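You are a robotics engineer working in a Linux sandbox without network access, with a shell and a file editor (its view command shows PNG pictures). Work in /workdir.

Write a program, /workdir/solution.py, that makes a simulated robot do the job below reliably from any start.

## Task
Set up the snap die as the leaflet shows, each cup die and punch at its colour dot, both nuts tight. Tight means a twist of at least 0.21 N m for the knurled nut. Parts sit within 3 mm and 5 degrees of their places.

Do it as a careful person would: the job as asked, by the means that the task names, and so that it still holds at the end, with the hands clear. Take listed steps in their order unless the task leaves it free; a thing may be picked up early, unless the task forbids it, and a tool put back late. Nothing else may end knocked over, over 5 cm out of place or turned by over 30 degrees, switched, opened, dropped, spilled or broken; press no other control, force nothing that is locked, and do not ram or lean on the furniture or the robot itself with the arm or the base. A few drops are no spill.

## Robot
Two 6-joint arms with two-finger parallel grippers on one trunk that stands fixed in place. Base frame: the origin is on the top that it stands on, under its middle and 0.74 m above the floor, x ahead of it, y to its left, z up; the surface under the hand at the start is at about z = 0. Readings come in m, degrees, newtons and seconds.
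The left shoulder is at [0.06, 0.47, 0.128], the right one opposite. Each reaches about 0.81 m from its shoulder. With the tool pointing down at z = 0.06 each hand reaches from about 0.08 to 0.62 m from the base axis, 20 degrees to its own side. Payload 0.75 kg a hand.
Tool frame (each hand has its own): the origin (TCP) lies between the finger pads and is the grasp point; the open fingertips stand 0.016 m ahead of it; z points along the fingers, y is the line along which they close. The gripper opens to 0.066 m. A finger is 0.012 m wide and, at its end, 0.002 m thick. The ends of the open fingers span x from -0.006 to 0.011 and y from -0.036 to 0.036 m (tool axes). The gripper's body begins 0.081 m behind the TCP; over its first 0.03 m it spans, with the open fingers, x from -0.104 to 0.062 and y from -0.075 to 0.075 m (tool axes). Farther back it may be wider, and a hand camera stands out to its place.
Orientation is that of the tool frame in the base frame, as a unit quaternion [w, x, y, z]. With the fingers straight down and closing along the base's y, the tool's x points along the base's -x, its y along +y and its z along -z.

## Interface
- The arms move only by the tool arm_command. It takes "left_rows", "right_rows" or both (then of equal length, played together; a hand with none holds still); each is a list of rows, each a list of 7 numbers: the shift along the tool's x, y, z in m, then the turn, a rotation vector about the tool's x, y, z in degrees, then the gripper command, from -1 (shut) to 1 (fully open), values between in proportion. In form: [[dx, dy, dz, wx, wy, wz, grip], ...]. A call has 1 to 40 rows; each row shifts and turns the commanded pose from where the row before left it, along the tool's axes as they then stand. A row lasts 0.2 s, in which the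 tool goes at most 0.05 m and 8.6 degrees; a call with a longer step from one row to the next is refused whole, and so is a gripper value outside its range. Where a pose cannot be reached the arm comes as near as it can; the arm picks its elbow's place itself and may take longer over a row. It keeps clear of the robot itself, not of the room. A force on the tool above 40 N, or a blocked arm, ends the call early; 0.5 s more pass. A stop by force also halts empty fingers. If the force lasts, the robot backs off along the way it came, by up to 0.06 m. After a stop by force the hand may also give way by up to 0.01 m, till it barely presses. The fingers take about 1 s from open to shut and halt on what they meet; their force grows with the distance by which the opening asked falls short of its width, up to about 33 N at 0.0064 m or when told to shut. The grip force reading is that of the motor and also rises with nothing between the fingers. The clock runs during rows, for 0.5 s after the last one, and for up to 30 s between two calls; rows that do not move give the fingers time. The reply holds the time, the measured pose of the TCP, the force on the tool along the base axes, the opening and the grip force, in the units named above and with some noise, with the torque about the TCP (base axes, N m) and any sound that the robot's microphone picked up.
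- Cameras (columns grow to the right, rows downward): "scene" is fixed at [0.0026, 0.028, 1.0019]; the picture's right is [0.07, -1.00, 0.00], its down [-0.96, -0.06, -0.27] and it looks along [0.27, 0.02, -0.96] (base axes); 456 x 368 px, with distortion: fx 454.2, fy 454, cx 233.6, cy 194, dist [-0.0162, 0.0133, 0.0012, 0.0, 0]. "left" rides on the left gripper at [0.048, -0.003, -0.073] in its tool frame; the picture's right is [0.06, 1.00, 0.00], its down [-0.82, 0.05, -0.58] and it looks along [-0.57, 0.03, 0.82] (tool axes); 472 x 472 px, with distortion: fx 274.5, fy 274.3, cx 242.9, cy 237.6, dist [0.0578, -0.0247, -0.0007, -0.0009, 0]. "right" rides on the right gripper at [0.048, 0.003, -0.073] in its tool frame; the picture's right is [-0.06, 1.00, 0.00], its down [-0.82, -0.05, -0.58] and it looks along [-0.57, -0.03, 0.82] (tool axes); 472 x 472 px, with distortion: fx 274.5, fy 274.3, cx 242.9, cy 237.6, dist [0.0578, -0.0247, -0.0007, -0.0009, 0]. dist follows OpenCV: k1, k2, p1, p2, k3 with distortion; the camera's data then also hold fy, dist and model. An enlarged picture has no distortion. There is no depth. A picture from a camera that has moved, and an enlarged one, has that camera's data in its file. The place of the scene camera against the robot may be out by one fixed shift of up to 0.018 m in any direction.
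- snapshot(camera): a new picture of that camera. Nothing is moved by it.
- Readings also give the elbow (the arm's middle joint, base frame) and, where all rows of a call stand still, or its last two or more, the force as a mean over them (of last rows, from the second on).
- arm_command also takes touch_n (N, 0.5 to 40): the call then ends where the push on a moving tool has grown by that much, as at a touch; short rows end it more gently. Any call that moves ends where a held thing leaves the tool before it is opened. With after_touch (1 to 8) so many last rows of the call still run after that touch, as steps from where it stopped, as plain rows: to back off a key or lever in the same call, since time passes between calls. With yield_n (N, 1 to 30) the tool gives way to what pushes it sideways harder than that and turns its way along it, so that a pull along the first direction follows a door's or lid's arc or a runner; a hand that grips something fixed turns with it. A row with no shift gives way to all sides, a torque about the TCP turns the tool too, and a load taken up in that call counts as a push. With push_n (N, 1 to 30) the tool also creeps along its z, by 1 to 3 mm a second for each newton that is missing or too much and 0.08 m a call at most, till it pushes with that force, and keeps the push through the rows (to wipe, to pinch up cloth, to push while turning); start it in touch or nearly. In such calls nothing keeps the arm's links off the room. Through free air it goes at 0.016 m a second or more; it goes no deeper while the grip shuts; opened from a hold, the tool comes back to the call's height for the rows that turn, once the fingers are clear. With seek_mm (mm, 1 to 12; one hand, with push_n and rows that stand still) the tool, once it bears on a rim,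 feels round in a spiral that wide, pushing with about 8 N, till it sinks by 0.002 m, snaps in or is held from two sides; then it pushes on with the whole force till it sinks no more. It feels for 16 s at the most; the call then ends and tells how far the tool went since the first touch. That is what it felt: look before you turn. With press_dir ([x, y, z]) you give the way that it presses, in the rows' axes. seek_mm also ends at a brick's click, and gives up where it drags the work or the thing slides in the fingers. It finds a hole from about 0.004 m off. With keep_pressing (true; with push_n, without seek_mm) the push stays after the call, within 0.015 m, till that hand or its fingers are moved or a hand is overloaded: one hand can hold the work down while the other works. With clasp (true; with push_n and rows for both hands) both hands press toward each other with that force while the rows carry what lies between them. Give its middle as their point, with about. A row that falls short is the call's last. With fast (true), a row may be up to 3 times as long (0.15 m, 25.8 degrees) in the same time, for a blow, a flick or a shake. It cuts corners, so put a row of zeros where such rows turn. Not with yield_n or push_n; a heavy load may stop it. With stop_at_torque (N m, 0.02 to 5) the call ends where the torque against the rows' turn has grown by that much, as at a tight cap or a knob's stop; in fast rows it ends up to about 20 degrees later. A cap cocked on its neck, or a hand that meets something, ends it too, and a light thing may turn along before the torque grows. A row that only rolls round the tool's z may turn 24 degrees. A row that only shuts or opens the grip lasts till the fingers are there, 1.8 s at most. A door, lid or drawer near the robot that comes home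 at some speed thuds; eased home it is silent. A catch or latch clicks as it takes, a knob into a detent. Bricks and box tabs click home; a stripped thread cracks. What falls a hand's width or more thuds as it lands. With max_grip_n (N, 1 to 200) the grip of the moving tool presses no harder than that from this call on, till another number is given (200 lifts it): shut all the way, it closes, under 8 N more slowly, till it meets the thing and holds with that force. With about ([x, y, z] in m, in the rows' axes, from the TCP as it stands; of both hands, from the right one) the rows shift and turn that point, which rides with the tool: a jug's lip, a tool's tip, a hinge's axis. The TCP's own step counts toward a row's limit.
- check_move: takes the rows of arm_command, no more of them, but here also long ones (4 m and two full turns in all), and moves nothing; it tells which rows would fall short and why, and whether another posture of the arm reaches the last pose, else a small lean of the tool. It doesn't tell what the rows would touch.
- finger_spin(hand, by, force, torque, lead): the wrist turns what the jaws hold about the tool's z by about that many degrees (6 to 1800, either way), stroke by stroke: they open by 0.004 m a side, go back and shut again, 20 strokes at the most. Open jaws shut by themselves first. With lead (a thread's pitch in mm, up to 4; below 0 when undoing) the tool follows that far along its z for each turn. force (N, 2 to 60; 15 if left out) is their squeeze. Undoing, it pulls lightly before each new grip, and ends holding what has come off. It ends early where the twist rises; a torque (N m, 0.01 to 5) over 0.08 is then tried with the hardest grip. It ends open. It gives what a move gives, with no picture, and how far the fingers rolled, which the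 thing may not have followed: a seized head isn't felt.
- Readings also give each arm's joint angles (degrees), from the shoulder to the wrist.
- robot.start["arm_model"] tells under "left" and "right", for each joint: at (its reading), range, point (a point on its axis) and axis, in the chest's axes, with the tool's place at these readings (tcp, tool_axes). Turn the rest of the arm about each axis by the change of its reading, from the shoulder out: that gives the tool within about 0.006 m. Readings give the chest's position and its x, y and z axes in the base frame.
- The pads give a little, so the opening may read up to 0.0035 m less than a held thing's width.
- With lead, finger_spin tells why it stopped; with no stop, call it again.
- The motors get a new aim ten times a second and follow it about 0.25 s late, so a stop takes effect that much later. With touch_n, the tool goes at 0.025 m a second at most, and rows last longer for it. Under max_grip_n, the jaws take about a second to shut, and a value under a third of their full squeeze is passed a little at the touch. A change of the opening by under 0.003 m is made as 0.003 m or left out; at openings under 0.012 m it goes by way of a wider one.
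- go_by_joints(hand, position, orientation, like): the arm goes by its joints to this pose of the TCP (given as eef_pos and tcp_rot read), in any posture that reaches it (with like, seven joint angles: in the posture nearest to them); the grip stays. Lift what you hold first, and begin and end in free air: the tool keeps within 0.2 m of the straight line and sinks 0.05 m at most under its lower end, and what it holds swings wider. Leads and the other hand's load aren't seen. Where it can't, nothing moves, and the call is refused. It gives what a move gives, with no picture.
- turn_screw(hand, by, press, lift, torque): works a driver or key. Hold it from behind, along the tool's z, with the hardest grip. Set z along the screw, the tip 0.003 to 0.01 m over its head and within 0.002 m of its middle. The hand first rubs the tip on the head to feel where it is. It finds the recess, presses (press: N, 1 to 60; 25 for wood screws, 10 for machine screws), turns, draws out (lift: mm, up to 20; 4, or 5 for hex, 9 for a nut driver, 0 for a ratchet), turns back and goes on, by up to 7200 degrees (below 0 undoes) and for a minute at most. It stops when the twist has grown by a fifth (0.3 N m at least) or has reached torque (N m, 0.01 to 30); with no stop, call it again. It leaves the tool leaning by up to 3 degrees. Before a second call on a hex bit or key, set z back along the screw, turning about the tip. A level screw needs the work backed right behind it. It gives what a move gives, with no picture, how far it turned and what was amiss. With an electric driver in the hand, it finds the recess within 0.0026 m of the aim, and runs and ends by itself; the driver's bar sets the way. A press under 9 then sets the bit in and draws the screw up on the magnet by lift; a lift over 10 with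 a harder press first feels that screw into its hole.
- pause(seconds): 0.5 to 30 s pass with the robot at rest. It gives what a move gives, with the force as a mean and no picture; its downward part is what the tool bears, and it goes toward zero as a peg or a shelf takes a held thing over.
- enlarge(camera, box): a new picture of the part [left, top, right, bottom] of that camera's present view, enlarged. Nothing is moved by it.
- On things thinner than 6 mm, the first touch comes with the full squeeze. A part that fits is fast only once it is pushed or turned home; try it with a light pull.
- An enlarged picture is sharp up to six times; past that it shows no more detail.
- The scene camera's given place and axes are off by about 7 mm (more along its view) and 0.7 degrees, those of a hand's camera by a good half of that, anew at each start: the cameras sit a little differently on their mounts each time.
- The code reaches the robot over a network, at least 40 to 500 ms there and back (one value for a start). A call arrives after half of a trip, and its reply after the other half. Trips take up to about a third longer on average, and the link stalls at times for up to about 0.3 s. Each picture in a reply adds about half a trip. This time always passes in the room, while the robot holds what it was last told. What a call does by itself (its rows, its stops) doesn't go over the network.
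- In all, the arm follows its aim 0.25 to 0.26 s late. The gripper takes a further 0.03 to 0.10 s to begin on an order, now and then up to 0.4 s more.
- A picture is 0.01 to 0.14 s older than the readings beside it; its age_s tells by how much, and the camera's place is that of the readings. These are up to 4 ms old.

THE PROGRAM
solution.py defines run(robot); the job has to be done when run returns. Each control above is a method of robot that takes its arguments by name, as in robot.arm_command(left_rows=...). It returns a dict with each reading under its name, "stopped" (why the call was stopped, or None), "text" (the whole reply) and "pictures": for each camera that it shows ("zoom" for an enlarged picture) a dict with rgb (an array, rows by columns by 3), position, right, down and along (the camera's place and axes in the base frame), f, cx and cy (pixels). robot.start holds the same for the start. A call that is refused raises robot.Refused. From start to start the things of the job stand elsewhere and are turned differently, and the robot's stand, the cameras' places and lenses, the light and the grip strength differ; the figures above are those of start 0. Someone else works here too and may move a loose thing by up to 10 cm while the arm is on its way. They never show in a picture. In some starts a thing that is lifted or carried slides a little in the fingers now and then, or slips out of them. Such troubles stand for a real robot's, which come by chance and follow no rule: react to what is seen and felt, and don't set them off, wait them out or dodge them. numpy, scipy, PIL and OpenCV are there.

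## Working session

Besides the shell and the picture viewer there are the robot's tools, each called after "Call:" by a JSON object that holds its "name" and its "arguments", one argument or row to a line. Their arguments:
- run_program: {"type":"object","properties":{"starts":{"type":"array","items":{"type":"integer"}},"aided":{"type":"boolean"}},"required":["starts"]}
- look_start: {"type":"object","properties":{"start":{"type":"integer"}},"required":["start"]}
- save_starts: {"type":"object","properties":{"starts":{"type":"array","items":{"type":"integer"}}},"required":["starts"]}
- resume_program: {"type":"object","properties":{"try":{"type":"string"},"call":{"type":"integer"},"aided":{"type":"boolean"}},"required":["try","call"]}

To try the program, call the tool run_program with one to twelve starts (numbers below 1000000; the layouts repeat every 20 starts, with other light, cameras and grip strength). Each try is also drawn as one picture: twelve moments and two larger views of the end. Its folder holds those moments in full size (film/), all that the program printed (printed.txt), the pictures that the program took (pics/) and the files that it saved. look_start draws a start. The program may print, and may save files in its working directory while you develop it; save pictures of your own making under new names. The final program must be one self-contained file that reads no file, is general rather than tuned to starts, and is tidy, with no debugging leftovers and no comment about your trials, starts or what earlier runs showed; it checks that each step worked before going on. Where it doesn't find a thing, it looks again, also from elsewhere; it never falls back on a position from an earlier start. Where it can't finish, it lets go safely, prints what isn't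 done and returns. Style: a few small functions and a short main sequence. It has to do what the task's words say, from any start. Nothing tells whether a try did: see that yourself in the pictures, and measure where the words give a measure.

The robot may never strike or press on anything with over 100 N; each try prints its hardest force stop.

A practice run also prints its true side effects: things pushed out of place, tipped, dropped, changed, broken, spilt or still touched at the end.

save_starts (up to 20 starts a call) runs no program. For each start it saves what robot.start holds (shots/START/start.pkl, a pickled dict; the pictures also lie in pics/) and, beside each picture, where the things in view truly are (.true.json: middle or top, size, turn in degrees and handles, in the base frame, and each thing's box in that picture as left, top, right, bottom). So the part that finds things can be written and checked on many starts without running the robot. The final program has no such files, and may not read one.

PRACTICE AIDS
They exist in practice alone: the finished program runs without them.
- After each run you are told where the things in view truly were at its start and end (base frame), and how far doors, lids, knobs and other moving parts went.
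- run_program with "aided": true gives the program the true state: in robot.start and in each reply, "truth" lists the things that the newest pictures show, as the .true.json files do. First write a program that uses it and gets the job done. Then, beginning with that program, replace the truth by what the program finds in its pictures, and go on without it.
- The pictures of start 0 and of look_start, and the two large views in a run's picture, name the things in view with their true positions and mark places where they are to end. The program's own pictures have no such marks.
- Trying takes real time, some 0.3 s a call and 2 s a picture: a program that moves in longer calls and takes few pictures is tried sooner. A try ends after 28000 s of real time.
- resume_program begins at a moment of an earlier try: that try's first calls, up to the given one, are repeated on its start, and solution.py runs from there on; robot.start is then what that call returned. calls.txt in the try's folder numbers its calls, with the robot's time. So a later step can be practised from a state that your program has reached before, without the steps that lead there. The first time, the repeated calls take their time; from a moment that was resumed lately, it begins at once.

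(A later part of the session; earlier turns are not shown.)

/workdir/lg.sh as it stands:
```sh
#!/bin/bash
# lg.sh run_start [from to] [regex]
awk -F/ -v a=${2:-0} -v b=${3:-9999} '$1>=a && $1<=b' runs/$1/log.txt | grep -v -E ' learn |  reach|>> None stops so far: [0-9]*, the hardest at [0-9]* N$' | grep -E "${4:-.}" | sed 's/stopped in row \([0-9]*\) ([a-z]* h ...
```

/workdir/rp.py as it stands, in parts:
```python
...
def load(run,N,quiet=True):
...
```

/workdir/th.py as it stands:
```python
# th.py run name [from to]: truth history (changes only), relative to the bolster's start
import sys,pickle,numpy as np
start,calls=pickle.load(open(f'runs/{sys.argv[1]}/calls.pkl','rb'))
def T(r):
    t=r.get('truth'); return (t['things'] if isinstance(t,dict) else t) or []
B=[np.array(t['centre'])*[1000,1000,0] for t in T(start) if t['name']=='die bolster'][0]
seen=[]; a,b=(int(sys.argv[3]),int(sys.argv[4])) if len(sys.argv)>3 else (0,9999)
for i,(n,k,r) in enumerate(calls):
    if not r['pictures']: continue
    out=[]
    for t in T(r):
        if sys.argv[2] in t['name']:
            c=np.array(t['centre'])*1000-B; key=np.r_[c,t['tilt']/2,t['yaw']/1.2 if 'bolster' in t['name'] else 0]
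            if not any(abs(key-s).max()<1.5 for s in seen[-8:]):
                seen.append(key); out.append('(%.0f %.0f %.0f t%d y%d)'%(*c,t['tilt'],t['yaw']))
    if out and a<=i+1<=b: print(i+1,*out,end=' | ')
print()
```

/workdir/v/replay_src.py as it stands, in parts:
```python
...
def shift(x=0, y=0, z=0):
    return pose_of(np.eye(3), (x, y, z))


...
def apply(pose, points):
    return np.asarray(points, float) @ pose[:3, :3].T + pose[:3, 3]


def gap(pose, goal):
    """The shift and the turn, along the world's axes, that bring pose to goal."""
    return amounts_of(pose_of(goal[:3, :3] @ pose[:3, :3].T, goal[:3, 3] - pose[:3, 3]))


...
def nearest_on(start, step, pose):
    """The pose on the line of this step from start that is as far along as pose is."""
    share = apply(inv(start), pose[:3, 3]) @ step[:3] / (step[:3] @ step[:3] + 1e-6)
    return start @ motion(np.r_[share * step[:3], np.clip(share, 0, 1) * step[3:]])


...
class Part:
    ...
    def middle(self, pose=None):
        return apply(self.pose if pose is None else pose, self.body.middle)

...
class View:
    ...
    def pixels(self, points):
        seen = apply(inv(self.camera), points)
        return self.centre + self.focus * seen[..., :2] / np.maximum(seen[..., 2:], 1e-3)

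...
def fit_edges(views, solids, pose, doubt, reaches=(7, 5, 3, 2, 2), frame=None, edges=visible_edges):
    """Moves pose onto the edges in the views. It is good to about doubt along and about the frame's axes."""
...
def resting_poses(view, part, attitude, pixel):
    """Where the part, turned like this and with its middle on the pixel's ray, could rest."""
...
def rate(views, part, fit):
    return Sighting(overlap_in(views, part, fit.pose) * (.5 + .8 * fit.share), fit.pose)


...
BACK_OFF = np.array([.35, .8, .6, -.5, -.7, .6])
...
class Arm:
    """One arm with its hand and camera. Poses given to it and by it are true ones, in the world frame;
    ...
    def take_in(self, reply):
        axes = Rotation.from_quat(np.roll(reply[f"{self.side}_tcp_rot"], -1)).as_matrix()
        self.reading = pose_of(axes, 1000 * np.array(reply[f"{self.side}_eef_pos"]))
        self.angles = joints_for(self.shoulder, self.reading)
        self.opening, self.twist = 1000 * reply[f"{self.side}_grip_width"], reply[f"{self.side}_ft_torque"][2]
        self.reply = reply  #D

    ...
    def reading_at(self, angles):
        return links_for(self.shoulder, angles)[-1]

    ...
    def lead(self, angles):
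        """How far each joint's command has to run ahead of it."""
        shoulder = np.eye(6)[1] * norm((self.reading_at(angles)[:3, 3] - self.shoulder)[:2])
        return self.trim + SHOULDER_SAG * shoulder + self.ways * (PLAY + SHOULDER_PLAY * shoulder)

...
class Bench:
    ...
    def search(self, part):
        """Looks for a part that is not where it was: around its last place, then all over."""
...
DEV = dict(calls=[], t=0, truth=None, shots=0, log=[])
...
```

```bash
cd /workdir && W=150 ./lg.sh 027_start98 66 116 | grep -v ways;  python th.py 027_start98 'cup die' 75 116 | cut -c1-160
```

```text
66/208 inspect 0.06 0.00 E(48.8 -55.2 2.5) t0:90
66/208 find red cup die 0.84 E(-0.8 0.7 -1.3) t87:90
66/208 TROUBLE it is not where it was
66/208 == red cup die [-204.9 292.0 8.9]
68/228 inspect 0.92 0.86 E(-0.6 0.1 -0.3) t88:90
68/228 move left True 8.68 [-210.9 294.8 22.8] [-0.8 0.2 -0.6] [-17.4 33.4 51.3] [0.6 0 -0.8]
71/250 track 0.27 E(0.1 -1.2 0.5) t90:90
74/257 grasp [-0.3 -0.4 -2.1 -0.3 -0.1 -0.1]
75/258 grasp [-0.4 -0.3 -0.7 -0.2 0 0.2]
77/261 lifted 18.20 [-4.3 0 27.3]
79/269 inhand 0.64 0.93 [-1.7 -0.1 2.2 0 -1.4 0]
79/269 die 0.61 83.69 [-0.3 -0.5 1.6 0 0 -0.1]
79/269 lineup [9.7 4.8 -6.2 0.2 -2.3 0.2] E(-0.5 -0.3 3.3) t2:4
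82/275 inhand 0.77 0.73 [-0.8 0.2 5.7 0 -8.0 0]
82/275 die 0.63 81.48 [-0.5 -0.7 1.5 0 0 -0.1]
82/275 lineup [1.4 0.5 3.8 0.3 -6.9 -0.1] E(-0.4 -1.2 -0.9) t7:2
85/282 inhand 0.78 1.27 [-0.1 0.2 5.8 0 -8.0 0]
85/282 die 0.66 87.34 [-0.2 -0.4 1.8 0 0 0]
85/282 lineup [0.1 -0.2 0.2 -0.1 -0.2 0.1] E(-0.2 -0.2 0.1) t0:5
86/285 lower True [-7.7 33.1 20.0] [0.4 -0.5 0.7]
90/290 die 0.71 50.45 [-0.1 -0.6 1.4 0 0 -0.3]
90/290 seated 0.76 0.00 [-0.4 -0.2 -3.6 0.2 -0.5 0] E(0 -0.5 0.9) t0:0
92/295 die 0.64 88.68 [-0.7 -1.6 1.6 0 0 -0.3]
92/295 seated 0.78 0.00 [-0.4 0 -3.4 0 -0.5 0] E(-0.5 -1.6 1.1) t0:0
94/300 die 0.70 54.95 [0.3 -0.7 0.8 0 0 -0.3]
94/300 seated 0.82 0.00 [-0.3 0 -3.1 0.1 -0.4 0] E(0.5 -0.6 0.3) t0:0
96/303 die 0.60 49.62 [0.4 -0.7 1.5 0 0 -0.1]
96/303 seated 0.78 0.00 [0.2 -0.3 -3.4 0.4 0.2 0] E(0.5 -0.7 1.0) t0:0
96/303 TROUBLE it does not sit right
96/303 == red cup die [-7.9 33.3 34.8]
100/326 inspect 0.95 0.89 E(1.3 0.2 -2.1) t2:0
100/326 move right True 5.58 [-5.9 34.7 48.1] [-0.2 0 -1.0] [-6.4 34.2 53.9] [-0.1 0 -1.0]
102/337 track 0.88 E(0.6 -0.4 -0.9) t1:0
104/341 grasp [-1.0 -1.9 -2.0 0 0.1 0.1]
105/342 grasp [-1.2 -1.9 0 0.2 0.1 0.2]
107/345 lifted 18.20 [7.2 0 28.8]
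109/350 inhand 0.85 23.64 [-0.5 0 -0.1 -0.1 1.5 0]
109/350 die 0.75 104.74 [0.3 0.1 -0.3 0 0 0]
109/350 lineup [-1.2 0.8 -13.1 1.4 -1.1 -0.1] E(0.8 0.6 -0.7) t2:2
111/353 inhand 0.88 25.32 [-0.4 0 -0.3 0 1.6 0]
111/353 die 0.75 96.32 [0.6 0 0.6 0 0 0]
111/353 lineup [0.1 -0.1 0.4 -0.1 -0.1 0.2] E(0.5 0.1 0.8) t0:1
112/356 lower True [-7.5 33.7 19.8] [0 -2.4 -1.4]
116/362 die 0.63 109.86 [0.6 -0.2 0.1 0 0 -0.3]
116/362 seated 0.73 0.88 [0 0.2 -0.8 0.1 -0.2 0] E(0.8 -0.2 -0.4) t0:0
116/362 == yellow cup die [-118.5 156.3 27.4]
79 (-17 29 53 t4 y-74) | 82 (-8 34 47 t2 y-74) | 85 (-8 34 50 t5 y-74) (-118 155 22 t0 y66) | 90 (-8 34 33 t0 y-75) | 109 (-7 33 62 t2 y-64) | 
```

```bash
cd /workdir && cat src/d_find.py
```

```text
# ---------------------------------------------------------------- finding parts

WORK_AREA = np.array([(-290, -425), (205, 470)])
Match = namedtuple("Match", "overlap shown pose")
Sighting = namedtuple("Sighting", "score pose")


def glare(view, pixels):
    """How much each pixel of a window outshines the window's rim, as polished brass may."""
    green = sample(view.rgb, pixels)[..., 1]
    rim = np.percentile(np.r_[green[0], green[-1], green[:, 0], green[:, -1]], 90)
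    return ramp(green - max(float(rim), 185), 6, 18)


def match_paint(view, part, pose, slack):
    """Slides the part, level and by up to slack, to where its colours best cover the picture's."""
    middle = part.middle(pose)
    depth = view.depths(middle)
    if not 30 < depth < 520 or abs(view.pixels(middle) - view.size / 2).max() > view.size[0] * .7:
        return Match(0, 0, pose)
    scale = view.focus[0] / depth
    corners = np.clip(view.pixels(apply(pose, part.body.corners())), -150, view.size + 150)
    low, high = corners.min(0) - 4 * scale, corners.max(0) + 4 * scale
    step = max(1, np.sqrt(np.prod(high - low)) / (36 if part.body.round else 70))
    depths, spare = view.cast(part.solids, pose, pixel_grid(low, high, step)), int(slack * scale / step + .5)
    front = depths <= depths.min(0, initial=1e6)
    painted, lid = (np.float32(front[[solid.paint == paint for solid in part.solids]].any(0)) * weight
                    for paint, weight in ((part.colour, 1), ("lid", .6)))
    around = cv2.dilate(painted, np.ones((3, 3)), iterations=int(2.5 * scale / step + 1))
    pixels = low + step * pixel_grid((-spare, -spare), np.add(painted.shape[::-1], spare), 1)
    level = (middle[2] + part.body.half[2] - view.camera[2, 3]) / np.minimum(view.rays(pixels)[..., 2], -1e-3)
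    valid = np.float32(sample(view.free_depth, pixels, cv2.INTER_NEAREST) > np.minimum(level, depth + 100) - 3)
    seen, steel = (view.paint_at(paint, pixels) * valid for paint in (part.colour, "lid"))
    if part.kind in ("nut", "edge guide"):
        seen = np.maximum(seen, .85 * glare(view, pixels) * valid)
    size = [next_fast_len(length, True) for length in valid.shape]
    pictures, shapes = rfft2(np.float32([seen, steel, valid]), size), rfft2([painted, lid, around], size).conj()
    sums = irfft2(pictures[[0, 1, 2, 2, 0]] * shapes[[0, 1, 0, 1, 2]], size)
    both, lids, shown, lids_shown, near = np.maximum(sums[:, :2 * spare + 1, :2 * spare + 1], 0)
    area = painted.sum() + lid.sum() + 1
    overlap = (both + np.minimum(lids, 4 * both)) / (.8 * (shown + lids_shown) + .2 * area + near - both)
    best = np.unravel_index(overlap.argmax(), overlap.shape)
    place = view.point_at(view.pixels(middle) + step * (np.array(best[::-1]) - spare), middle[2])
    return Match(float(overlap[best]), float(shown[best] / max(painted.sum(), 150 * (scale / step) ** 2)),
                 shift(*place - middle) @ pose)


def patches(view, colour, around, radius):
    """The middle pixel of each patch of that colour within radius that could belong to a part."""
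    _, _, boxes, pixels = cv2.connectedComponentsWithStats(np.uint8((view.paint(colour) > 127) & (view.free_depth > 0)))
    for box, pixel in zip(boxes[1:], pixels[1:]):
        place, nearer = view.point_at(pixel, 25), view.point_at(pixel, min(100, view.camera[2, 3] - 25))
        area = box[cv2.CC_STAT_AREA] * (view.depths(place) / view.focus[0]) ** 2
        if (30 < area < (220 if colour == "dark" else 4000) and norm(place - view.camera[:3, 3]) < 420
                and norm(view.point_at(pixel, BOLSTER_TOP) - DOTS, axis=1).min() > 6
                and norm(place[:2] - around[:2]) < radius and view.shows(nearer[None])[0]
                and (abs(place[:2] - WORK_AREA.mean(0)) < np.ptp(WORK_AREA, axis=0) / 2 + 30).all()):
            yield pixel


def resting_poses(view, part, attitude, pixel):
    """Where the part, turned like this and with its middle on the pixel's ray, could rest."""
    middle = part.middle(attitude)
    height = middle[2] - part.bottom(attitude)
    places, overhang = [view.point_at(pixel, height)], 2 if part.body.round else np.array([30, 60])
    if (abs(places[0] - BOARD.middle)[:2] < BOARD.half[:2] - 10).all():
        places = []
    for solid in SUPPORTS:
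        place = view.point_at(pixel, height + solid.middle[2] + solid.half[2])
        if (abs(place - solid.middle)[:2] < solid.half[:2] + overhang).all():
            places.append(place)
    return [shift(*place - middle) @ attitude for place in places or [view.point_at(pixel, height)]]


def rough_poses(view, part, pixels):
    """The poses of the part that best explain these patches of colour."""
    if part.kind == "punch plate":
        for a, b in combinations([view.point_at(pixel, 30) for pixel in pixels], 2):
            if abs(norm(a - b) - 34) < 5:
                lying = turn(z=np.degrees(np.arctan2(*(a - b)[1::-1])) - 90) @ shift(z=-16)
                yield from (match_paint(view, part, shift(*hole) @ lying, 3) for hole in (a, b))
        return
    for pixel in pixels:
        matches = sorted((match_paint(view, part, pose, 8 if part.body.round else 32) for attitude in part.attitudes()
                          for pose in resting_poses(view, part, attitude, pixel)), key=lambda match: -match.overlap)
        upright = [match for match in matches if slant(match.pose) < 1]
        for match in upright[:2] + [match for match in matches if slant(match.pose) > 1][:2]:
            yield match_paint(view, part, match.pose, 5)


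def best_tilt(view, part, pose):
    """Fits the part; it may lie the other way round, and a bar may be propped up or on its side."""
    frame = pose @ shift(*part.body.middle)
    if part.body.round:
        return max((fit_edges([view], part.solids, start, (4, 4, 2.5, 6, 6, 6), frame=frame)
                    for start in part.either_way(pose)), key=lambda fit: fit.merit)
    tilts = [(0, 0), (0, 20), (0, -20)] + [(9, 0), (-9, 0), (0, 90)] * (part.kind == "edge guide")
    starts = [part.tilted(pose, *tilt) for tilt in tilts]
    starts += [pose @ shift(y=y, z=z) for y in (-3, 3) for z in (-4, 4)]
    return max((fit_edges([view], part.solids, start, np.full(6, 5), (8, 6, 4, 3, 2, 2), frame)
                for start in starts), key=lambda fit: fit.merit)


def overlap_in(views, part, pose):
    """How well the views that show this place bear out that the part is there, from 0 to 1."""
    matches = [match_paint(view, part, pose, 3) for view in views]
    weights = [match.shown * ramp(norm(part.middle(pose) - view.camera[:3, 3]), 520, 150) ** 2
               for match, view in zip(matches, views)]
    return np.dot(weights, [match.overlap for match in matches]) / (sum(weights) + .1)


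def rate(views, part, fit):
    return Sighting(overlap_in(views, part, fit.pose) * (.5 + .8 * fit.share), fit.pose)


def sightings(views, part, around=np.zeros(2), radius=600):
    """All the places within radius where the views show something like the part, the best first."""
    found = []
    for view in views:
        known = [view.pixels(part.middle(pose)) for score, pose in found if score > .7]
        fresh = [pixel for pixel in patches(view, part.colour, around, radius)
                 if all(norm(pixel - other) > 10 for other in known)]
        for match in rough_poses(view, part, fresh):
            place = part.middle(match.pose)
            if (match.overlap > .3 and (np.clip(place[:2], *WORK_AREA) == place[:2]).all()
                    and BOLSTER[0].distance(apply(match.pose, part.points)).min() > -6):
                found.append(rate(views, part, best_tilt(view, part, match.pose)))
    return sorted(found, key=lambda sighting: -sighting.score)


def track(view, part, slack):
    """The part, refitted near its last pose."""
    starts = [match_paint(view, part, pose, slack).pose for pose in part.either_way(part.pose)]
    fits = [fit_edges([view], part.solids, start, (3, 3, 1.5, 2, 2, 2), frame=shift(*part.middle(start))) for start in starts]
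    note("ways", *[np.array([fit.merit, 100 * fit.share, 100 * rate([view], part, fit).score]) for fit in fits], quiet=True)  #D
    return rate([view], part, max(fits, key=lambda fit: fit.merit))


def settled(view, part, pose):
    """Takes a part that nearly stands square or nearly rests on something to do so exactly."""
    up = np.eye(3)[abs(pose[2, :3]).argmax()] * np.sign(pose[2, :3])
    lean = np.cross(pose[:3, :3] @ up, (0, 0, 1))
    square = norm(lean) < (.13 * abs(up[2]) if part.body.round else .035)
    attitude = motion(np.r_[0, 0, 0, np.degrees(lean) * square]) @ pose_of(pose[:3, :3], 0)
    rest = min(resting_poses(view, part, attitude, view.pixels(part.middle(pose))),
               key=lambda rest: norm(part.middle(rest) - part.middle(pose)))
    if norm(part.middle(rest) - part.middle(pose)) > 7 or not (square or part.body.round):
        return shift(z=max(0, -part.bottom(pose))) @ pose
    tilt = .2 if square else 2
    return fit_edges([view], part.solids, rest, (3, 3, .4, tilt, tilt, 3), (4, 3, 2, 2), shift(*part.middle(rest))).pose
```

```bash
cd /workdir && cat src/b_view.py
```

```text
# ---------------------------------------------------------------- pictures

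def finger_edges(opening):
    """For each finger, the corners of its outline as the hand's camera sees it (tool frame)."""
    corners = np.array([[24, 32.6, -60], [8.1, 2.4, 16], [8.1, 0, 16], [-1.5, 0, 16], [-27.3, 6.6, -60]])
    return [(corners + (0, opening / 2, 0)) * (1, side, 1) for side in (1, -1)]


class View:
    """A hand camera's picture, freed of distortion, with the camera's pose in the world."""

    HUES = {"red": (2, 17, .42), "yellow": (46, 16, .57), "green": (112, 46, .28), "blue": (222, 25, .28)}

    def __init__(self, picture, camera, white=1):
        self.camera, self.white, self.paints = camera, np.float32(white), {}
        self.focus = np.array([picture["f"], picture["fy"]])
        self.centre = np.array([picture["cx"], picture["cy"]])
        self.size = np.array(picture["rgb"].shape[1::-1])
        lens = np.vstack([np.c_[np.diag(self.focus), self.centre], (0, 0, 1)])
        source, _ = cv2.initUndistortRectifyMap(lens, np.array(picture["dist"], float), None, lens,
                                                tuple(self.size), cv2.CV_32FC2)
        rgb = cv2.remap(np.float32(picture["rgb"]), source, None, cv2.INTER_CUBIC, None, cv2.BORDER_REPLICATE)
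        self.rgb = cv2.GaussianBlur(np.clip(rgb, 0, 255), (0, 0), .8)
        self.free_depth = np.float32(((source > 2) & (source < self.size - 3)).all(2)) * 2000

    def tones(self, pixels):
        return np.log(sample(self.rgb, pixels) + 25)

    def paint(self, colour):
        """How much each pixel has that colour, from 0 to 255."""
        if colour not in self.paints:
            hue, saturation, value = cv2.split(cv2.cvtColor(self.rgb / self.white, cv2.COLOR_RGB2HSV))
            if colour == "lid":
                share = ramp(saturation + .06 * ramp(abs(hue - 105), 45, 30), .2, .1)
            elif colour == "dark":
                share = ramp(value / (cv2.morphologyEx(value, cv2.MORPH_CLOSE, np.ones((41, 41))) + 1), .75, .55)
            else:
                middle, spread, least = self.HUES[colour]
                least -= .14 * ramp(hue, 47, 52) if colour == "yellow" else 0
                least -= .14 * ramp(abs((hue + 180) % 360 - 180), 14, 9)
                share = (ramp(abs((hue - middle + 180) % 360 - 180), spread + 3, spread - 3)
                         * ramp(saturation, least - .06, least + .06) * ramp(value, 10, 25))
            self.paints[colour] = np.uint8(255 * share)
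        return self.paints[colour]

    def paint_at(self, colour, pixels):
        return sample(self.paint(colour), pixels) / np.float32(255)

    def depths(self, points):
        return (points - self.camera[:3, 3]) @ self.camera[:3, 2]

    def pixels(self, points):
        seen = apply(inv(self.camera), points)
        return self.centre + self.focus * seen[..., :2] / np.maximum(seen[..., 2:], 1e-3)

    def rays(self, pixels):
        flat = (np.asarray(pixels, float) - self.centre) / self.focus
        return np.concatenate([flat, np.ones(flat.shape[:-1] + (1,))], -1) @ self.camera[:3, :3].T

    def point_at(self, pixel, height):
        """Where the ray through the pixel passes this height."""
        ray, eye = self.rays(pixel), self.camera[:3, 3]
        return eye + ray * (height - eye[2]) / min(ray[2], -1e-3)

    def cast(self, solids, pose, pixels, margin=0):
        """The depth at which each solid shows at each of the pixels."""
        eye, rays = apply(inv(pose), self.camera[:3, 3]), self.rays(pixels.reshape(-1, 2)) @ pose[:3, :3]
        return np.array([solid.entry(eye, rays, margin) for solid in solids]).reshape(-1, *pixels.shape[:2])

    def mask_fingers(self, tool, opening):
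        fingers = np.zeros(self.free_depth.shape, np.uint8)
        for corners, x in zip(finger_edges(opening), (2000, -2000)):
            outline = np.vstack([self.pixels(apply(tool, corners)), (x, 2000)])
            cv2.fillPoly(fingers, [np.int32(outline.round())], 1)
        self.free_depth[cv2.dilate(fingers, np.ones((7, 7), np.uint8)) > 0] = 0

    def cover(self, solids, pose, margin=1, nearer=0):
        """Notes that these solids hide what lies behind them."""
        for solid in solids:
            corners = self.pixels(apply(pose, solid.corners()))
            low, high = (np.int32(np.clip(end, 0, self.size)) for end in (corners.min(0) - 9, corners.max(0) + 9))
            if (high > low).all() and not solid.flat:
                window = self.free_depth[low[1]:high[1], low[0]:high[0]]
                np.minimum(window, self.cast([solid], pose, pixel_grid(low, high, 1), margin)[0] - nearer, out=window)

    def shows(self, points):
        """Which points are in the picture and behind neither a finger nor a known thing."""
        depths = self.depths(points)
        return (depths > 10) & (depths - 4 < sample(self.free_depth, self.pixels(points)[None], cv2.INTER_NEAREST)[0])

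    def nearest_edges(self, pixels, normals, reach):
        """The offset along each normal to the strongest edge nearby, and that edge's strength."""
        steps = np.arange(-reach - 1, reach + 1.1, .5)
        lines = pixels[:, None] + steps[:, None] * normals[:, None]
        along = (normals[:, ::-1] * (1, -1))[:, None]
        profile = sum(self.tones(lines + k * along) for k in (-1, 0, 1)) / 3
        slope = norm(profile[:, 2:] - profile[:, :-2], axis=2)
        before, here, after, steps = slope[:, :-2], slope[:, 1:-1], slope[:, 2:], steps[2:-2]
        peaks = np.where((here >= before) & (here >= after), here, 0)
        best = np.arange(len(pixels)), (peaks * np.exp(-(steps / reach) ** 2)).argmax(1)
        bend = np.minimum(before[best] - 2 * here[best] + after[best], -1e-9)
        return steps[best[1]] + np.clip(.25 * (before[best] - after[best]) / bend, -.5, .5), peaks[best]


def sample(image, pixels, method=cv2.INTER_LINEAR):
    return cv2.remap(image, np.float32(np.clip(pixels, -99, 9999)), None, method)


def pixel_grid(low, high, step):
    return np.dstack(np.meshgrid(np.arange(low[0], high[0], step), np.arange(low[1], high[1], step)))


def visible_edges(view, solids, pose):
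    eye = apply(inv(pose), view.camera[:3, 3])
    outlines = [solid.outline(eye) for solid in solids
                if not solid.flat or abs(eye[2] - solid.middle[2]) > .25 * norm(eye - solid.middle)]
    points, directions = map(np.vstack, zip(*outlines))
    clear = view.shows(apply(pose, points))
    for solid in solids:
        if not solid.flat:
            clear &= solid.entry(eye, points - eye, -.2) > 1
        elif solid.paint == "lid":
            clear &= solid.entry(eye, points - eye) > .995
    return points[clear], directions[clear]


def edge_equations(view, points, directions, pose, reach):
    """For each edge point: how its pixel moves as pose does, how far off it is, how strong the edge is."""
    places = apply(pose, points)
    pixels = view.pixels(places)
    tangents = view.pixels(places + .01 * directions @ pose[:3, :3].T) - pixels
    normals = tangents[:, ::-1] * (1, -1) / (norm(tangents, axis=1, keepdims=True) + 1e-12)
    slope = np.c_[normals * view.focus, -(normals * (pixels - view.centre)).sum(1)] / view.depths(places)[:, None]
    slope = slope @ view.camera[:3, :3].T @ pose[:3, :3]
    return np.c_[slope, np.radians(np.cross(points, slope))], *view.nearest_edges(pixels, normals, reach)


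Fit = namedtuple("Fit", "pose information share merit")


def fit_edges(views, solids, pose, doubt, reaches=(7, 5, 3, 2, 2), frame=None, edges=visible_edges):
    """Moves pose onto the edges in the views. It is good to about doubt along and about the frame's axes."""
    first, into = pose, np.eye(4) if frame is None else inv(frame) @ pose
    scaled = np.kron(np.eye(2), into[:3, :3])
    scaled[:3, 3:] = np.radians(np.cross(into[:3, 3], into[:3, :3].T).T)
    scaled /= np.array(doubt)[:, None]
    prior = scaled.T @ scaled
    for reach in reaches:
        found = [(view, *edges(view, solids, pose)) for view in views]
        found = [edge_equations(*entry, pose, reach) for entry in found if len(entry[1])]
        if not found:
            return Fit(first, np.zeros((6, 6)), 0, 0)
        slopes, offsets, strengths = map(np.concatenate, zip(*found))
        trust, strayed, step = np.clip(strengths / .06 - .25, 0, 1), amounts_of(inv(first) @ pose), np.zeros(6)
        for width in np.array([1, .5, .3, .25, .25]) * reach:
            weights = trust / (1 + ((offsets - slopes @ step) / width) ** 2) / max(1, width) ** 2
            information = slopes.T @ (slopes * weights[:, None])
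            step = np.linalg.solve(information + prior, slopes.T @ (weights * offsets) - prior @ strayed)
        pose = pose @ motion(step)
    met = trust * np.exp(-(offsets - slopes @ step) ** 2)
    return Fit(pose, information, met.mean(), (met - .3).sum())


def spot_maps(tones):
    """How much each millimetre of a top view looks like a dark hole and like a colour dot."""
    soft = cv2.GaussianBlur(tones, (0, 0), 1)
    middle = cv2.GaussianBlur(tones, (0, 0), 1.8)
    steps = np.array([middle - np.roll(soft, (round(9 * np.cos(a)), round(9 * np.sin(a))), (0, 1))
                      for a in np.arange(8) * np.pi / 4])
    spots = [np.clip((steps @ np.float32(mix)).min(0), 0, .5)
             for mix in ((-.33, -.33, -.33), (1, -1, 0), (-1, 1, 0), (0, 1, -1))]
    return [cv2.dilate(cv2.GaussianBlur(spot, (0, 0), 1.5), np.ones((3, 3)))
            for spot in (spots[0], np.max(spots[1:], 0))]


def search_bolster(view):
    """Looks over a wide patch for the three holes and dots, then fits the bolster's edges."""
    grid = np.stack(np.meshgrid(np.arange(-130, 131), np.arange(-200, 201), [BOLSTER_TOP], indexing="ij"), -1)
    pixels = view.pixels(grid[:, :, 0])
    hole, dot = spot_maps(view.tones(pixels))
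    marks = np.array([(x, y, BOLSTER_TOP) for x in (DIE_X, DOT_X) for y in DIE_YS], float)
    trials = []
    for yaw, deep, wide in product(range(-12, 13, 3), (.9, 1, 1.1), (.88, .94, 1, 1.06, 1.12)):
        cells = np.int32(apply(turn(z=yaw), marks * (deep, wide, 1))[:, :2].round())
        score = sum(np.roll(spots, -cell, (0, 1)) for spots, cell in zip([hole] * 3 + [dot] * 3, cells))
        trials.append((score.max(), (cells + np.unravel_index(score.argmax(), score.shape)) % score.shape))
    cells = max(trials, key=lambda trial: trial[0])[1]
    rough, seen = shift(*(grid[(*cells[1], 0)] - marks[1])), pixels[tuple(cells.T)]
    step = least_squares(lambda x: np.r_[(view.pixels(apply(rough @ motion(x), marks)) - seen).ravel(),
                                         x / np.repeat((20, 3.5), 3)], np.zeros(6), loss="soft_l1").x
    tilts = [shift(z=BOLSTER_TOP) @ turn(x, y) @ shift(z=-BOLSTER_TOP)
             for x, y in ((0, 0), (3, 0), (-3, 0), (0, 3), (0, -3))]
    return max((fit_edges([view], BOLSTER, rough @ motion(step) @ tilt, np.repeat((30, 8), 3), (8, 5, 3, 2, 2, 2))
                for tilt in tilts), key=lambda fit: fit.merit)


def fit_fingers(pictures, mount, opening):
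    """The camera's true pose in the tool frame, from the dark fingers that stay put in all its pictures."""
    view = View(dict(pictures[0], rgb=np.max([picture["rgb"] for picture in pictures], 0)), mount)
    points, directions, inward = [], [], []
    for corners in finger_edges(opening):
        for a, b, part, count in ((1, 0, .36, 16), (2, 3, 1, 8), (3, 4, .47, 16)):
            line = corners[b] - corners[a]
            points.append(corners[a] + np.outer((np.arange(count) + .5) / count * part, line))
            directions.append(np.tile(line / norm(line), (count, 1)))
            across = (view.pixels(corners[a] + .2 * line) - view.pixels(corners[a]))[::-1] * (1, -1)
            across *= np.sign(across @ (view.pixels(corners.mean(0)) - view.pixels(corners[a]))) / norm(across)
            inward.append(np.tile(across, (count, 1)))
    points, directions, inward = map(np.vstack, (points, directions, inward))
    offsets = np.array(list(product(np.arange(-14, 14.1), repeat=3)))
    light = np.log(view.rgb + 25).mean(2)
    contrast = np.concatenate([
        np.clip(sample(light, pixels - 3 * inward) - sample(light, pixels + 3 * inward), -.3, .5).mean(1)
        for pixels in (view.pixels(points + some[:, None]) for some in np.array_split(offsets, 29))])
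    fit = fit_edges([view], None, shift(*offsets[contrast.argmax()]), np.repeat((5, .1), 3), (4, 3, 2, 2),
                    edges=lambda *_: (points, directions))
    return inv(fit.pose) @ mount if fit.share > .5 else mount
```

```bash
cd /workdir && cat > t35.py <<'E'
import glob,re,sys
n=0
for d in sorted(glob.glob('runs/02[4-7]_*')):
    try: L=open(d+'/log.txt').read().split('\n')
    except: continue
    part=''
    for l in L:
        if ' == ' in l: part=l.split(' == ')[1]
        m=re.search(r' track (\S+) E\((\S+) (\S+) (\S+)\) t(\d+):(\d+)',l)
        if m:
            n+=1
            e=[float(x) for x in m.groups()]
            if abs(e[3])>3 or abs(e[1])>3 or abs(e[2])>3 or min(abs(e[4]-e[5]),abs(180-e[4]-e[5]))>12: print(d[5:],part,l)
print(n)
E
python t35.py | cut -c1-140
```

```text
026_start67 edge guide [-127.5 -23.6 15.6] 123/330 track 0.56 E(-3.1 0.2 -0.4) t7:0
027_start100 red punch [-6.6 33.8 101.0] 307/732 track 0.50 E(2.2 -15.4 12.0) t67:0
027_start96 yellow cup die [-128.1 147.9 17.4] 91/272 track 0.72 E(1.8 4.2 -9.4) t0:0
027_start96 yellow cup die [-5.2 -8.1 46.2] 206/671 track 0.04 E(3.0 -6.1 5.8) t25:33
027_start96 yellow cup die [1.1 -8.4 49.0] 211/690 track 0.88 E(0.2 1.2 5.6) t31:33
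325
```

```bash
cd /workdir && cat > t36.py <<'E'
import rp,sys,numpy as np
src=rp.source
def source(extra=''):
    return src('''
_settled=settled
CASES=[]
def settled(view,part,pose):
    CASES.append((len(DEV['calls']),view,part,pose)); del CASES[:-6]
    return _settled(view,part,pose)
''')
rp.source=source
G=rp.load('runs/027_start96',92); globals().update(G)
for n,view,part,pose in CASES:
    if n<88: continue
    print(n,part.middle(pose))
    for rest in resting_poses(view,part,np.eye(4),view.pixels(part.middle(pose))):
        fit=fit_edges([view], part.solids, rest, (3, 3, .4, .2, .2, 3), (4, 3, 2, 2), shift(*part.middle(rest)))
        print('   ',part.middle(fit.pose),fit.share,fit.merit,rate([view],part,fit).score)
E
time python t36.py
```

```text
89 [-121.8  158.3   17.3]
    [-121.3  158.8   17. ] 0.524130765841037 23.085468881626802 0.6984549104091418
    [-126.3  153.2   26.1] 0.5867730631944337 29.537625509026675 0.7508680554309943
89 [-121.8  158.3   17.3]
    [-121.3  158.8   17. ] 0.524130765841037 23.085468881626802 0.6984549104091418
    [-126.3  153.2   26.1] 0.5867730631944337 29.537625509026675 0.7508680554309943
91 [-125.2  155.    20.5]
    [-124.2  156.2   17.2] 0.3600779905172696 5.9477210612096805 0.5633426163912492
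    [-126.4  153.2   26.6] 0.5970818460158432 28.816939063536797 0.7101642718205686
91 [-125.2  155.    20.5]
    [-124.2  156.2   17.2] 0.3600779905172696 5.9477210612096805 0.5633426163912492
    [-126.4  153.2   26.6] 0.5970818460158432 28.816939063536797 0.7101642718205686
real	1m7.973s
user	1m8.308s
sys	0m0.328s
```

```bash
cd /workdir; grep -l go_by_joints *.py
```

```text
(no output)
```

```bash
cd /workdir && cat aim.py; python - <<'E'
import pickle,glob,re,collections
C=collections.Counter()
for d in glob.glob('runs/02[67]_*'):
    st,calls=pickle.load(open(d+'/calls.pkl','rb'))
    for n,k,r in calls:
        if n=='arm_command' and (r['stopped'] or r['text']): C[re.sub(r'[\d.]+','#',str(r['stopped'])+' | '+r['text'].replace(str(r['stopped']),''))[:260].replace('left','S').replace('right','S')]+=1
for k,v in C.most_common(): print(v,k)
E
```

```text
import pickle,sys,numpy as np,rp
G=rp.source(); globals().update(G)
np.set_printoptions(precision=1,suppress=True,linewidth=220)
class FR: pass
def walk(run,side):
    st,C=pickle.load(open('runs/'+run+'/calls.pkl','rb')); r=FR(); r.start=st; a=Arm(r,side); out=[]
    for i,(n,k,rep) in enumerate(C,1):
        if n!='arm_command' or side+'_rows' not in k: continue
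        A=[]; before=a.reading
        for row in k[side+'_rows']:
            a.aim=a.aim@motion(np.r_[np.array(row[:3])*1000,row[3:6]]); A.append(a.aim)
        a.take_in(rep)
        out.append(dict(i=i,aims=A,reading=a.reading,angles=a.angles,k=k,rep=rep,before=before,shoulder=a.shoulder))
        if rep['stopped'] or 'seek_mm' in k:
            a.aim=shift(z=a.reading[2,3]-a.aim[2,3])@a.aim if "row's line" in str(rep['stopped']) else a.reading
    return out
if __name__=='__main__':
    for o in walk(sys.argv[1],sys.argv[2]):
        if int(sys.argv[3])<=o['i']<=int(sys.argv[4]):
            for A in o['aims'][-int(sys.argv[5]):]: print('    aim',A[:3,3],joints_for(o['shoulder'],A))
            print(o['i'],'read',o['reading'][:3,3],o['angles'],'gap',gap(o['reading'],o['aims'][-1]))
281 stopped in row # (S hand): the force on the tool changed by as much as was asked; the commanded pose now lies on the row's line, as far along as the tool got | 
46 stopped in row # (S hand): the torque grew by the amount asked; the commanded pose is now the measured one | 
3 None | S hand out of reach, approached as far as the arm can: row # (row #: the arm is stretched; short by # m and # degrees)
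2 stopped in row # (S hand): the held thing S the tool; the commanded pose is now the measured one | 
2 stopped in row # (S hand): the held thing S the tool; the commanded pose is now the measured one | heard: thud / 
```

```bash
cd /workdir && cat > t37.py <<'E'
import pickle,sys,numpy as np,rp,glob,re
G=rp.source(); globals().update(G)
np.set_printoptions(precision=1,suppress=True,linewidth=220)
class FR: pass
OUT=[]
for run in sorted(glob.glob('runs/02[67]_*')):
  st,C=pickle.load(open(run+'/calls.pkl','rb'))
  for side in ('left','right'):
    r=FR(); r.start=st; a=Arm(r,side); prev=None; pend=[]
    for i,(n,k,rep) in enumerate(C,1):
        if n!='arm_command' or side+'_rows' not in k: continue
        steps=[np.r_[np.array(row[:3])*1000,row[3:6]] for row in k[side+'_rows']]
        *starts,a.aim=accumulate(map(motion,steps),np.matmul,initial=a.aim)
        a.take_in(rep)
        if rep['stopped'] or 'out of reach' in rep['text']:
            t=re.search(r"row (\d+).*row's line",str(rep['stopped']))
            if t:
                row=min(int(t[1]),len(steps))-1; s=steps[row]
                share=apply(inv(starts[row]),a.reading[:3,3])@s[:3]/(s[:3]@s[:3]+1e-6)
                a.aim=nearest_on(starts[row],s,a.reading)
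                pend.append((i,row,len(steps),share,(starts[row][:3,:3]@s[:3])))
            else: a.aim=a.reading; prev=None; pend=[]
        elif len(steps)>=7 and abs(steps[-1]-steps[-2]).max()<.05 and abs(steps[-1]-steps[-5]).max()<.1 and 1<norm(steps[-1][:3])<3.5 and 'touch_n' not in k:
            a.ways=np.sign(BACK_OFF); a.trim=np.zeros(6)
            res=gap(a.aim,a.reading_at(a.angles+a.lead(a.angles)))
            if prev is not None and len(pend)==1: OUT.append((run,*pend[0],res-prev))
            prev=res; pend=[]
for lo,hi in ((-99,-3),(-3,-2),(-2,-1),(-1,0),(0,1),(1,2),(2,3),(3,5),(5,99)):
    S=[o for o in OUT if lo<o[4]<=hi]
    if S:
        ex=np.array([(o[4]-np.clip(o[4],0,1))*o[5][2] for o in S]); dz=np.array([o[6][2] for o in S])
        print(lo,hi,len(S),'excess z',ex.mean().round(1),'dz',dz.mean().round(1),dz.std().round(1))
for o in OUT:
    if o[4]>2 or abs(o[6][:3]).max()>7: print(o[0],o[1:4],round(o[4],1),o[5],o[6])
E
python t37.py
```

```text
-99 -3 41 excess z 16.0 dz -1.7 2.6
-3 -2 38 excess z 10.9 dz -1.5 4.2
-2 -1 55 excess z 6.4 dz 2.3 5.7
-1 0 29 excess z 2.7 dz 5.3 4.1
0 1 1 excess z 0.0 dz 1.3 0.0
2 3 1 excess z -8.1 dz -7.7 0.0
5 99 1 excess z -21.3 dz 2.1 0.0
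runs/026_start60 (58, 4, 5) -1.1 [-0.1  0.  -5. ] [ 0.1 -0.2  9.  -0.  -0.2 -0. ]
runs/026_start61 (120, 5, 6) -1.3 [ 0.  -0.  -4.4] [-1.  -0.5  8.8 -0.4 -0.3  0.1]
runs/026_start61 (277, 2, 3) -0.0 [ 0.  0. -5.] [-1.6  1.4  8.6 -0.  -0.2  0.4]
runs/026_start63 (58, 5, 6) -1.1 [-0.1 -0.1 -4.6] [-0.8  1.9 14.1 -0.2 -0.2  0. ]
runs/026_start63 (130, 4, 5) -0.7 [-0.  -0.  -4.6] [-0.6  1.1  7.7  0.4  0.1  0.2]
runs/026_start64 (62, 5, 6) -1.3 [ 0.  -0.  -4.3] [-0.2  2.1  8.9 -0.  -0.2 -0.1]
runs/026_start64 (118, 4, 5) -0.3 [ 0.1  0.  -4.9] [-2.7 -0.1  7.8 -0.1  0.3  0.5]
runs/026_start66 (58, 5, 6) -1.1 [ 0.   0.  -4.5] [ 0.6 -2.4  8.1 -1.  -0.5 -0.3]
runs/026_start70 (58, 5, 6) -1.1 [-0.  -0.  -4.6] [ 1.8  0.4 11.3  0.6 -0.  -0. ]
runs/026_start70 (119, 5, 6) -1.1 [-0.   0.  -4.2] [-0.3  0.   8.4  0.3  0.1 -0.2]
runs/026_start72 (121, 5, 6) -0.2 [-0.   0.  -4.2] [-1.1  0.   9.5 -0.1 -0.1  0.2]
runs/026_start73 (58, 0, 7) -0.1 [ 1.1 -2.4 31.4] [-0.7 -1.3  7.4 -0.5 -0.1 -0.1]
runs/026_start73 (130, 4, 6) -0.9 [ 0.  -0.  -4.4] [ 2.3 -1.4 13.6 -0.1 -0.4 -0.1]
runs/026_start74 (61, 5, 6) -0.6 [ 0.1 -0.  -4.7] [-0.9 -0.8 12.2  0.  -0.  -0.3]
runs/026_start77 (61, 5, 6) -1.5 [-0.  -0.  -4.5] [-0.8  1.2 11.  -0.   0.1 -0.2]
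runs/026_start79 (99, 5, 6) -1.4 [ 0.   0.  -4.3] [-0.5 -0.2  7.  -0.  -0.1  0. ]
runs/027_start100 (57, 4, 6) -1.4 [-0.   0.  -4.7] [ 2.1 -0.6 13.  -0.2 -0.3 -0.1]
runs/027_start100 (277, 2, 9) 5.8 [ 0.   0.3 -4.5] [ 1.8 -0.1  2.1 -2.4  0.9 -0.2]
runs/027_start100 (290, 2, 10) 2.7 [ 0.1  0.4 -4.7] [ 1.9  2.4 -7.7 -2.3  0.7  0.3]
runs/027_start108 (58, 3, 6) -0.5 [-0.  -0.  -4.3] [ 0.8  1.3 11.7  0.3 -0.1 -0.2]
runs/027_start114 (56, 5, 6) -1.1 [ 0.1  0.  -4.3] [-1.4 -0.2  8.9 -0.1 -0.1  0.1]
runs/027_start114 (75, 5, 6) -4.4 [ 0.   0.1 -4.4] [-0.3  0.6 -7.3  0.2 -0.  -0. ]
runs/027_start80 (381, 4, 5) -2.3 [-0.1  0.  -3.9] [ 0.2  2.  -8.3 -0.  -0.2  0.4]
runs/027_start82 (58, 5, 6) -1.3 [-0.  -0.  -4.3] [ 1.   1.  11.2 -0.5 -0.2 -0.3]
runs/027_start85 (61, 5, 6) -1.1 [-0.  -0.1 -4.6] [ 0.4  1.6 13.  -0.1  0.2 -0.1]
runs/027_start88 (59, 5, 6) -0.9 [-0.   0.  -4.4] [-1.8 -0.7  9.6 -0.8 -0.5 -0.2]
runs/027_start88 (378, 3, 4) -2.5 [-0.1 -0.1 -4. ] [ -2.1   3.2 -11.8   0.5  -0.1  -0.1]
runs/027_start91 (161, 4, 5) -0.4 [-0.  -0.  -4.9] [ 2.4  1.9  8.9  1.  -0.7 -0.3]
runs/027_start95 (57, 4, 6) -1.6 [-0.  -0.  -4.5] [ 2.   2.1 13.4  0.2 -0.3  0.3]
runs/027_start95 (127, 5, 6) -0.5 [-0.  -0.  -4.2] [-0.3 -1.   7.4  0.4  0.1 -0. ]
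runs/027_start96 (56, 5, 6) -1.0 [ 0.1 -0.  -4.4] [-1.  -0.3  7.5  0.4  0.1 -0.1]
runs/027_start96 (292, 2, 3) -3.0 [ 0.   0.1 -3.5] [ 0.9  2.3 -8.5 -0.7  0.2  0.1]
runs/027_start98 (57, 4, 5) -1.1 [ 0.  -0.  -4.8] [-0.3 -1.6 10.7  0.2 -0.2 -0.1]
runs/027_start98 (196, 2, 3) -2.5 [-0.   0.1 -3.9] [ -5.6   4.2 -11.4  -0.5  -0.2  -0. ]
```

```bash
cd /workdir && cat > t38.py <<'E'
import pickle,sys,numpy as np,glob,re
R=[]
for run in sorted(glob.glob('runs/02[4-7]_*')):
    try: st,C=pickle.load(open(run+'/calls.pkl','rb'))
    except: continue
    cur=None
    for l in open(run+'/log.txt'):
        m=re.match(r'(\d+)/(\d+) (\S+)\s*(.*)',l)
        if not m: continue
        n,t,w,rest=int(m[1]),int(m[2]),m[3],m[4]
        if w=='==': part=rest.split(' [')[0]; cur=None
        if w=='move': side=rest.split()[0]; cur=dict(run=run[5:],part=part,side=side,lineups=0,lowers=0,reach=0,seat='True' in rest,cost=rest.split()[2])
        if cur and cur['seat']:
            if w=='lineup':
                cur['lineups']+=1
                if cur['lineups']==1: R.append(cur); cur['n0']=n
                k=n-1
                while C[k][0]!='arm_command': k-=1
                cur['elbow']=C[k][2][side+'_joint angles'][3]
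            if w=='lower': cur['lowers']+=1; cur['calls']=n-cur['n0']
for lo,hi in ((0,45),(45,50),(50,55),(55,60),(60,70),(70,90),(90,180)):
    S=[r for r in R if lo<r['elbow']<=hi and 'calls' in r]
    if S: print(lo,hi,len(S),np.mean([r['lineups'] for r in S]).round(1),np.mean([r['lowers'] for r in S]).round(2),np.mean([r['calls'] for r in S]).round(1))
for r in R:
    if r['elbow']<58 or r.get('calls',0)>22: print(*r.values())
E
python t38.py
```

```text
0 45 3 13.3 5.0 42.0
45 50 2 4.0 2.5 11.0
50 55 27 3.3 1.52 8.8
55 60 21 3.0 1.52 8.2
60 70 118 2.5 1.24 5.7
70 90 99 2.6 1.28 6.1
90 180 16 2.9 1.38 6.6
026_start61 green cup die left 4 2 0 True 0.96 53 54.9 11
026_start61 yellow cup die left 2 1 0 True 0.57 97 56.9 4
026_start63 green cup die left 2 1 0 True 0.97 54 52.3 4
026_start63 punch plate left 2 1 0 True 0.94 212 53.6 4
026_start64 green cup die left 2 1 0 True 0.95 58 52.1 4
026_start66 green cup die left 2 1 0 True 0.87 54 55.5 4
026_start66 yellow cup die left 4 1 0 True 0.54 92 55.5 12
026_start66 yellow punch right 7 2 0 True 0.38 211 62.6 27
026_start66 nut right 3 1 0 True 0.58 296 57.8 9
026_start67 green cup die left 5 2 0 True 0.97 54 55.0 17
026_start67 yellow cup die left 2 1 0 True 0.60 110 53.5 3
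026_start70 green cup die left 2 1 0 True 1.01 53 54.7 5
026_start70 punch plate left 2 1 0 True 0.61 197 54.7 4
026_start72 green cup die left 2 2 0 True 0.86 54 55.0 5
026_start72 yellow cup die left 3 1 0 True 0.57 96 53.3 6
026_start73 green cup die left 7 3 0 True 0.85 53 34.5 20
026_start73 punch plate left 2 1 0 True 1.13 213 53.1 4
026_start74 green cup die left 3 1 0 True 0.95 53 55.4 8
026_start77 green cup die left 3 1 0 True 0.92 53 53.7 8
026_start77 yellow cup die left 4 1 0 True 0.61 95 53.8 14
026_start79 green cup die left 3 1 0 True 0.87 53 55.2 8
027_start100 edge guide left 8 3 0 True 0.43 126 71.0 25
027_start100 red punch right 7 2 0 True 1.69 268 30.8 22
027_start100 red punch left 17 6 0 True 4.37 353 89.7 57
027_start108 spring left 2 2 0 True 1.16 253 52.4 7
027_start108 red punch right 2 1 0 True 0.97 359 54.3 3
027_start108 nut right 15 8 0 True 1.23 376 51.9 51
027_start114 green cup die left 2 1 0 True 0.93 53 53.5 3
027_start114 nut right 10 8 0 True 0.49 304 60.8 32
027_start80 red punch right 26 10 0 True 1.74 245 32.5 84
027_start82 green cup die left 2 1 0 True 0.49 54 48.5 4
027_start82 red cup die left 12 5 0 True 0.19 73 74.1 34
027_start82 spring left 2 1 0 True 1.09 182 50.8 3
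027_start82 red punch right 2 1 0 True 0.94 294 57.1 6
027_start85 green cup die left 3 1 0 True 0.94 53 53.2 8
027_start85 yellow cup die left 2 1 0 True 0.58 107 53.1 3
027_start88 spring left 6 4 0 True 1.17 241 47.6 18
027_start88 yellow punch right 2 1 0 True 0.66 320 54.2 4
027_start88 red punch right 2 1 0 True 0.93 356 53.8 4
027_start88 nut right 2 1 0 True 1.20 375 50.6 3
027_start89 nut right 13 9 0 True 0.54 331 57.6 50
027_start91 green cup die left 4 2 0 True 0.90 55 52.0 13
027_start91 yellow cup die left 10 3 0 True 0.57 103 52.0 38
027_start91 green punch right 8 3 0 True 1.60 286 96.8 26
027_start95 green cup die left 5 2 0 True 1.03 53 56.2 14
027_start96 green cup die left 2 1 0 True 0.89 53 56.0 3
027_start98 green cup die left 2 1 0 True 0.88 54 53.0 3
027_start98 yellow cup die left 3 1 0 True 0.57 128 54.6 5
027_start98 nut right 2 1 0 True 0.59 334 57.2 3
```

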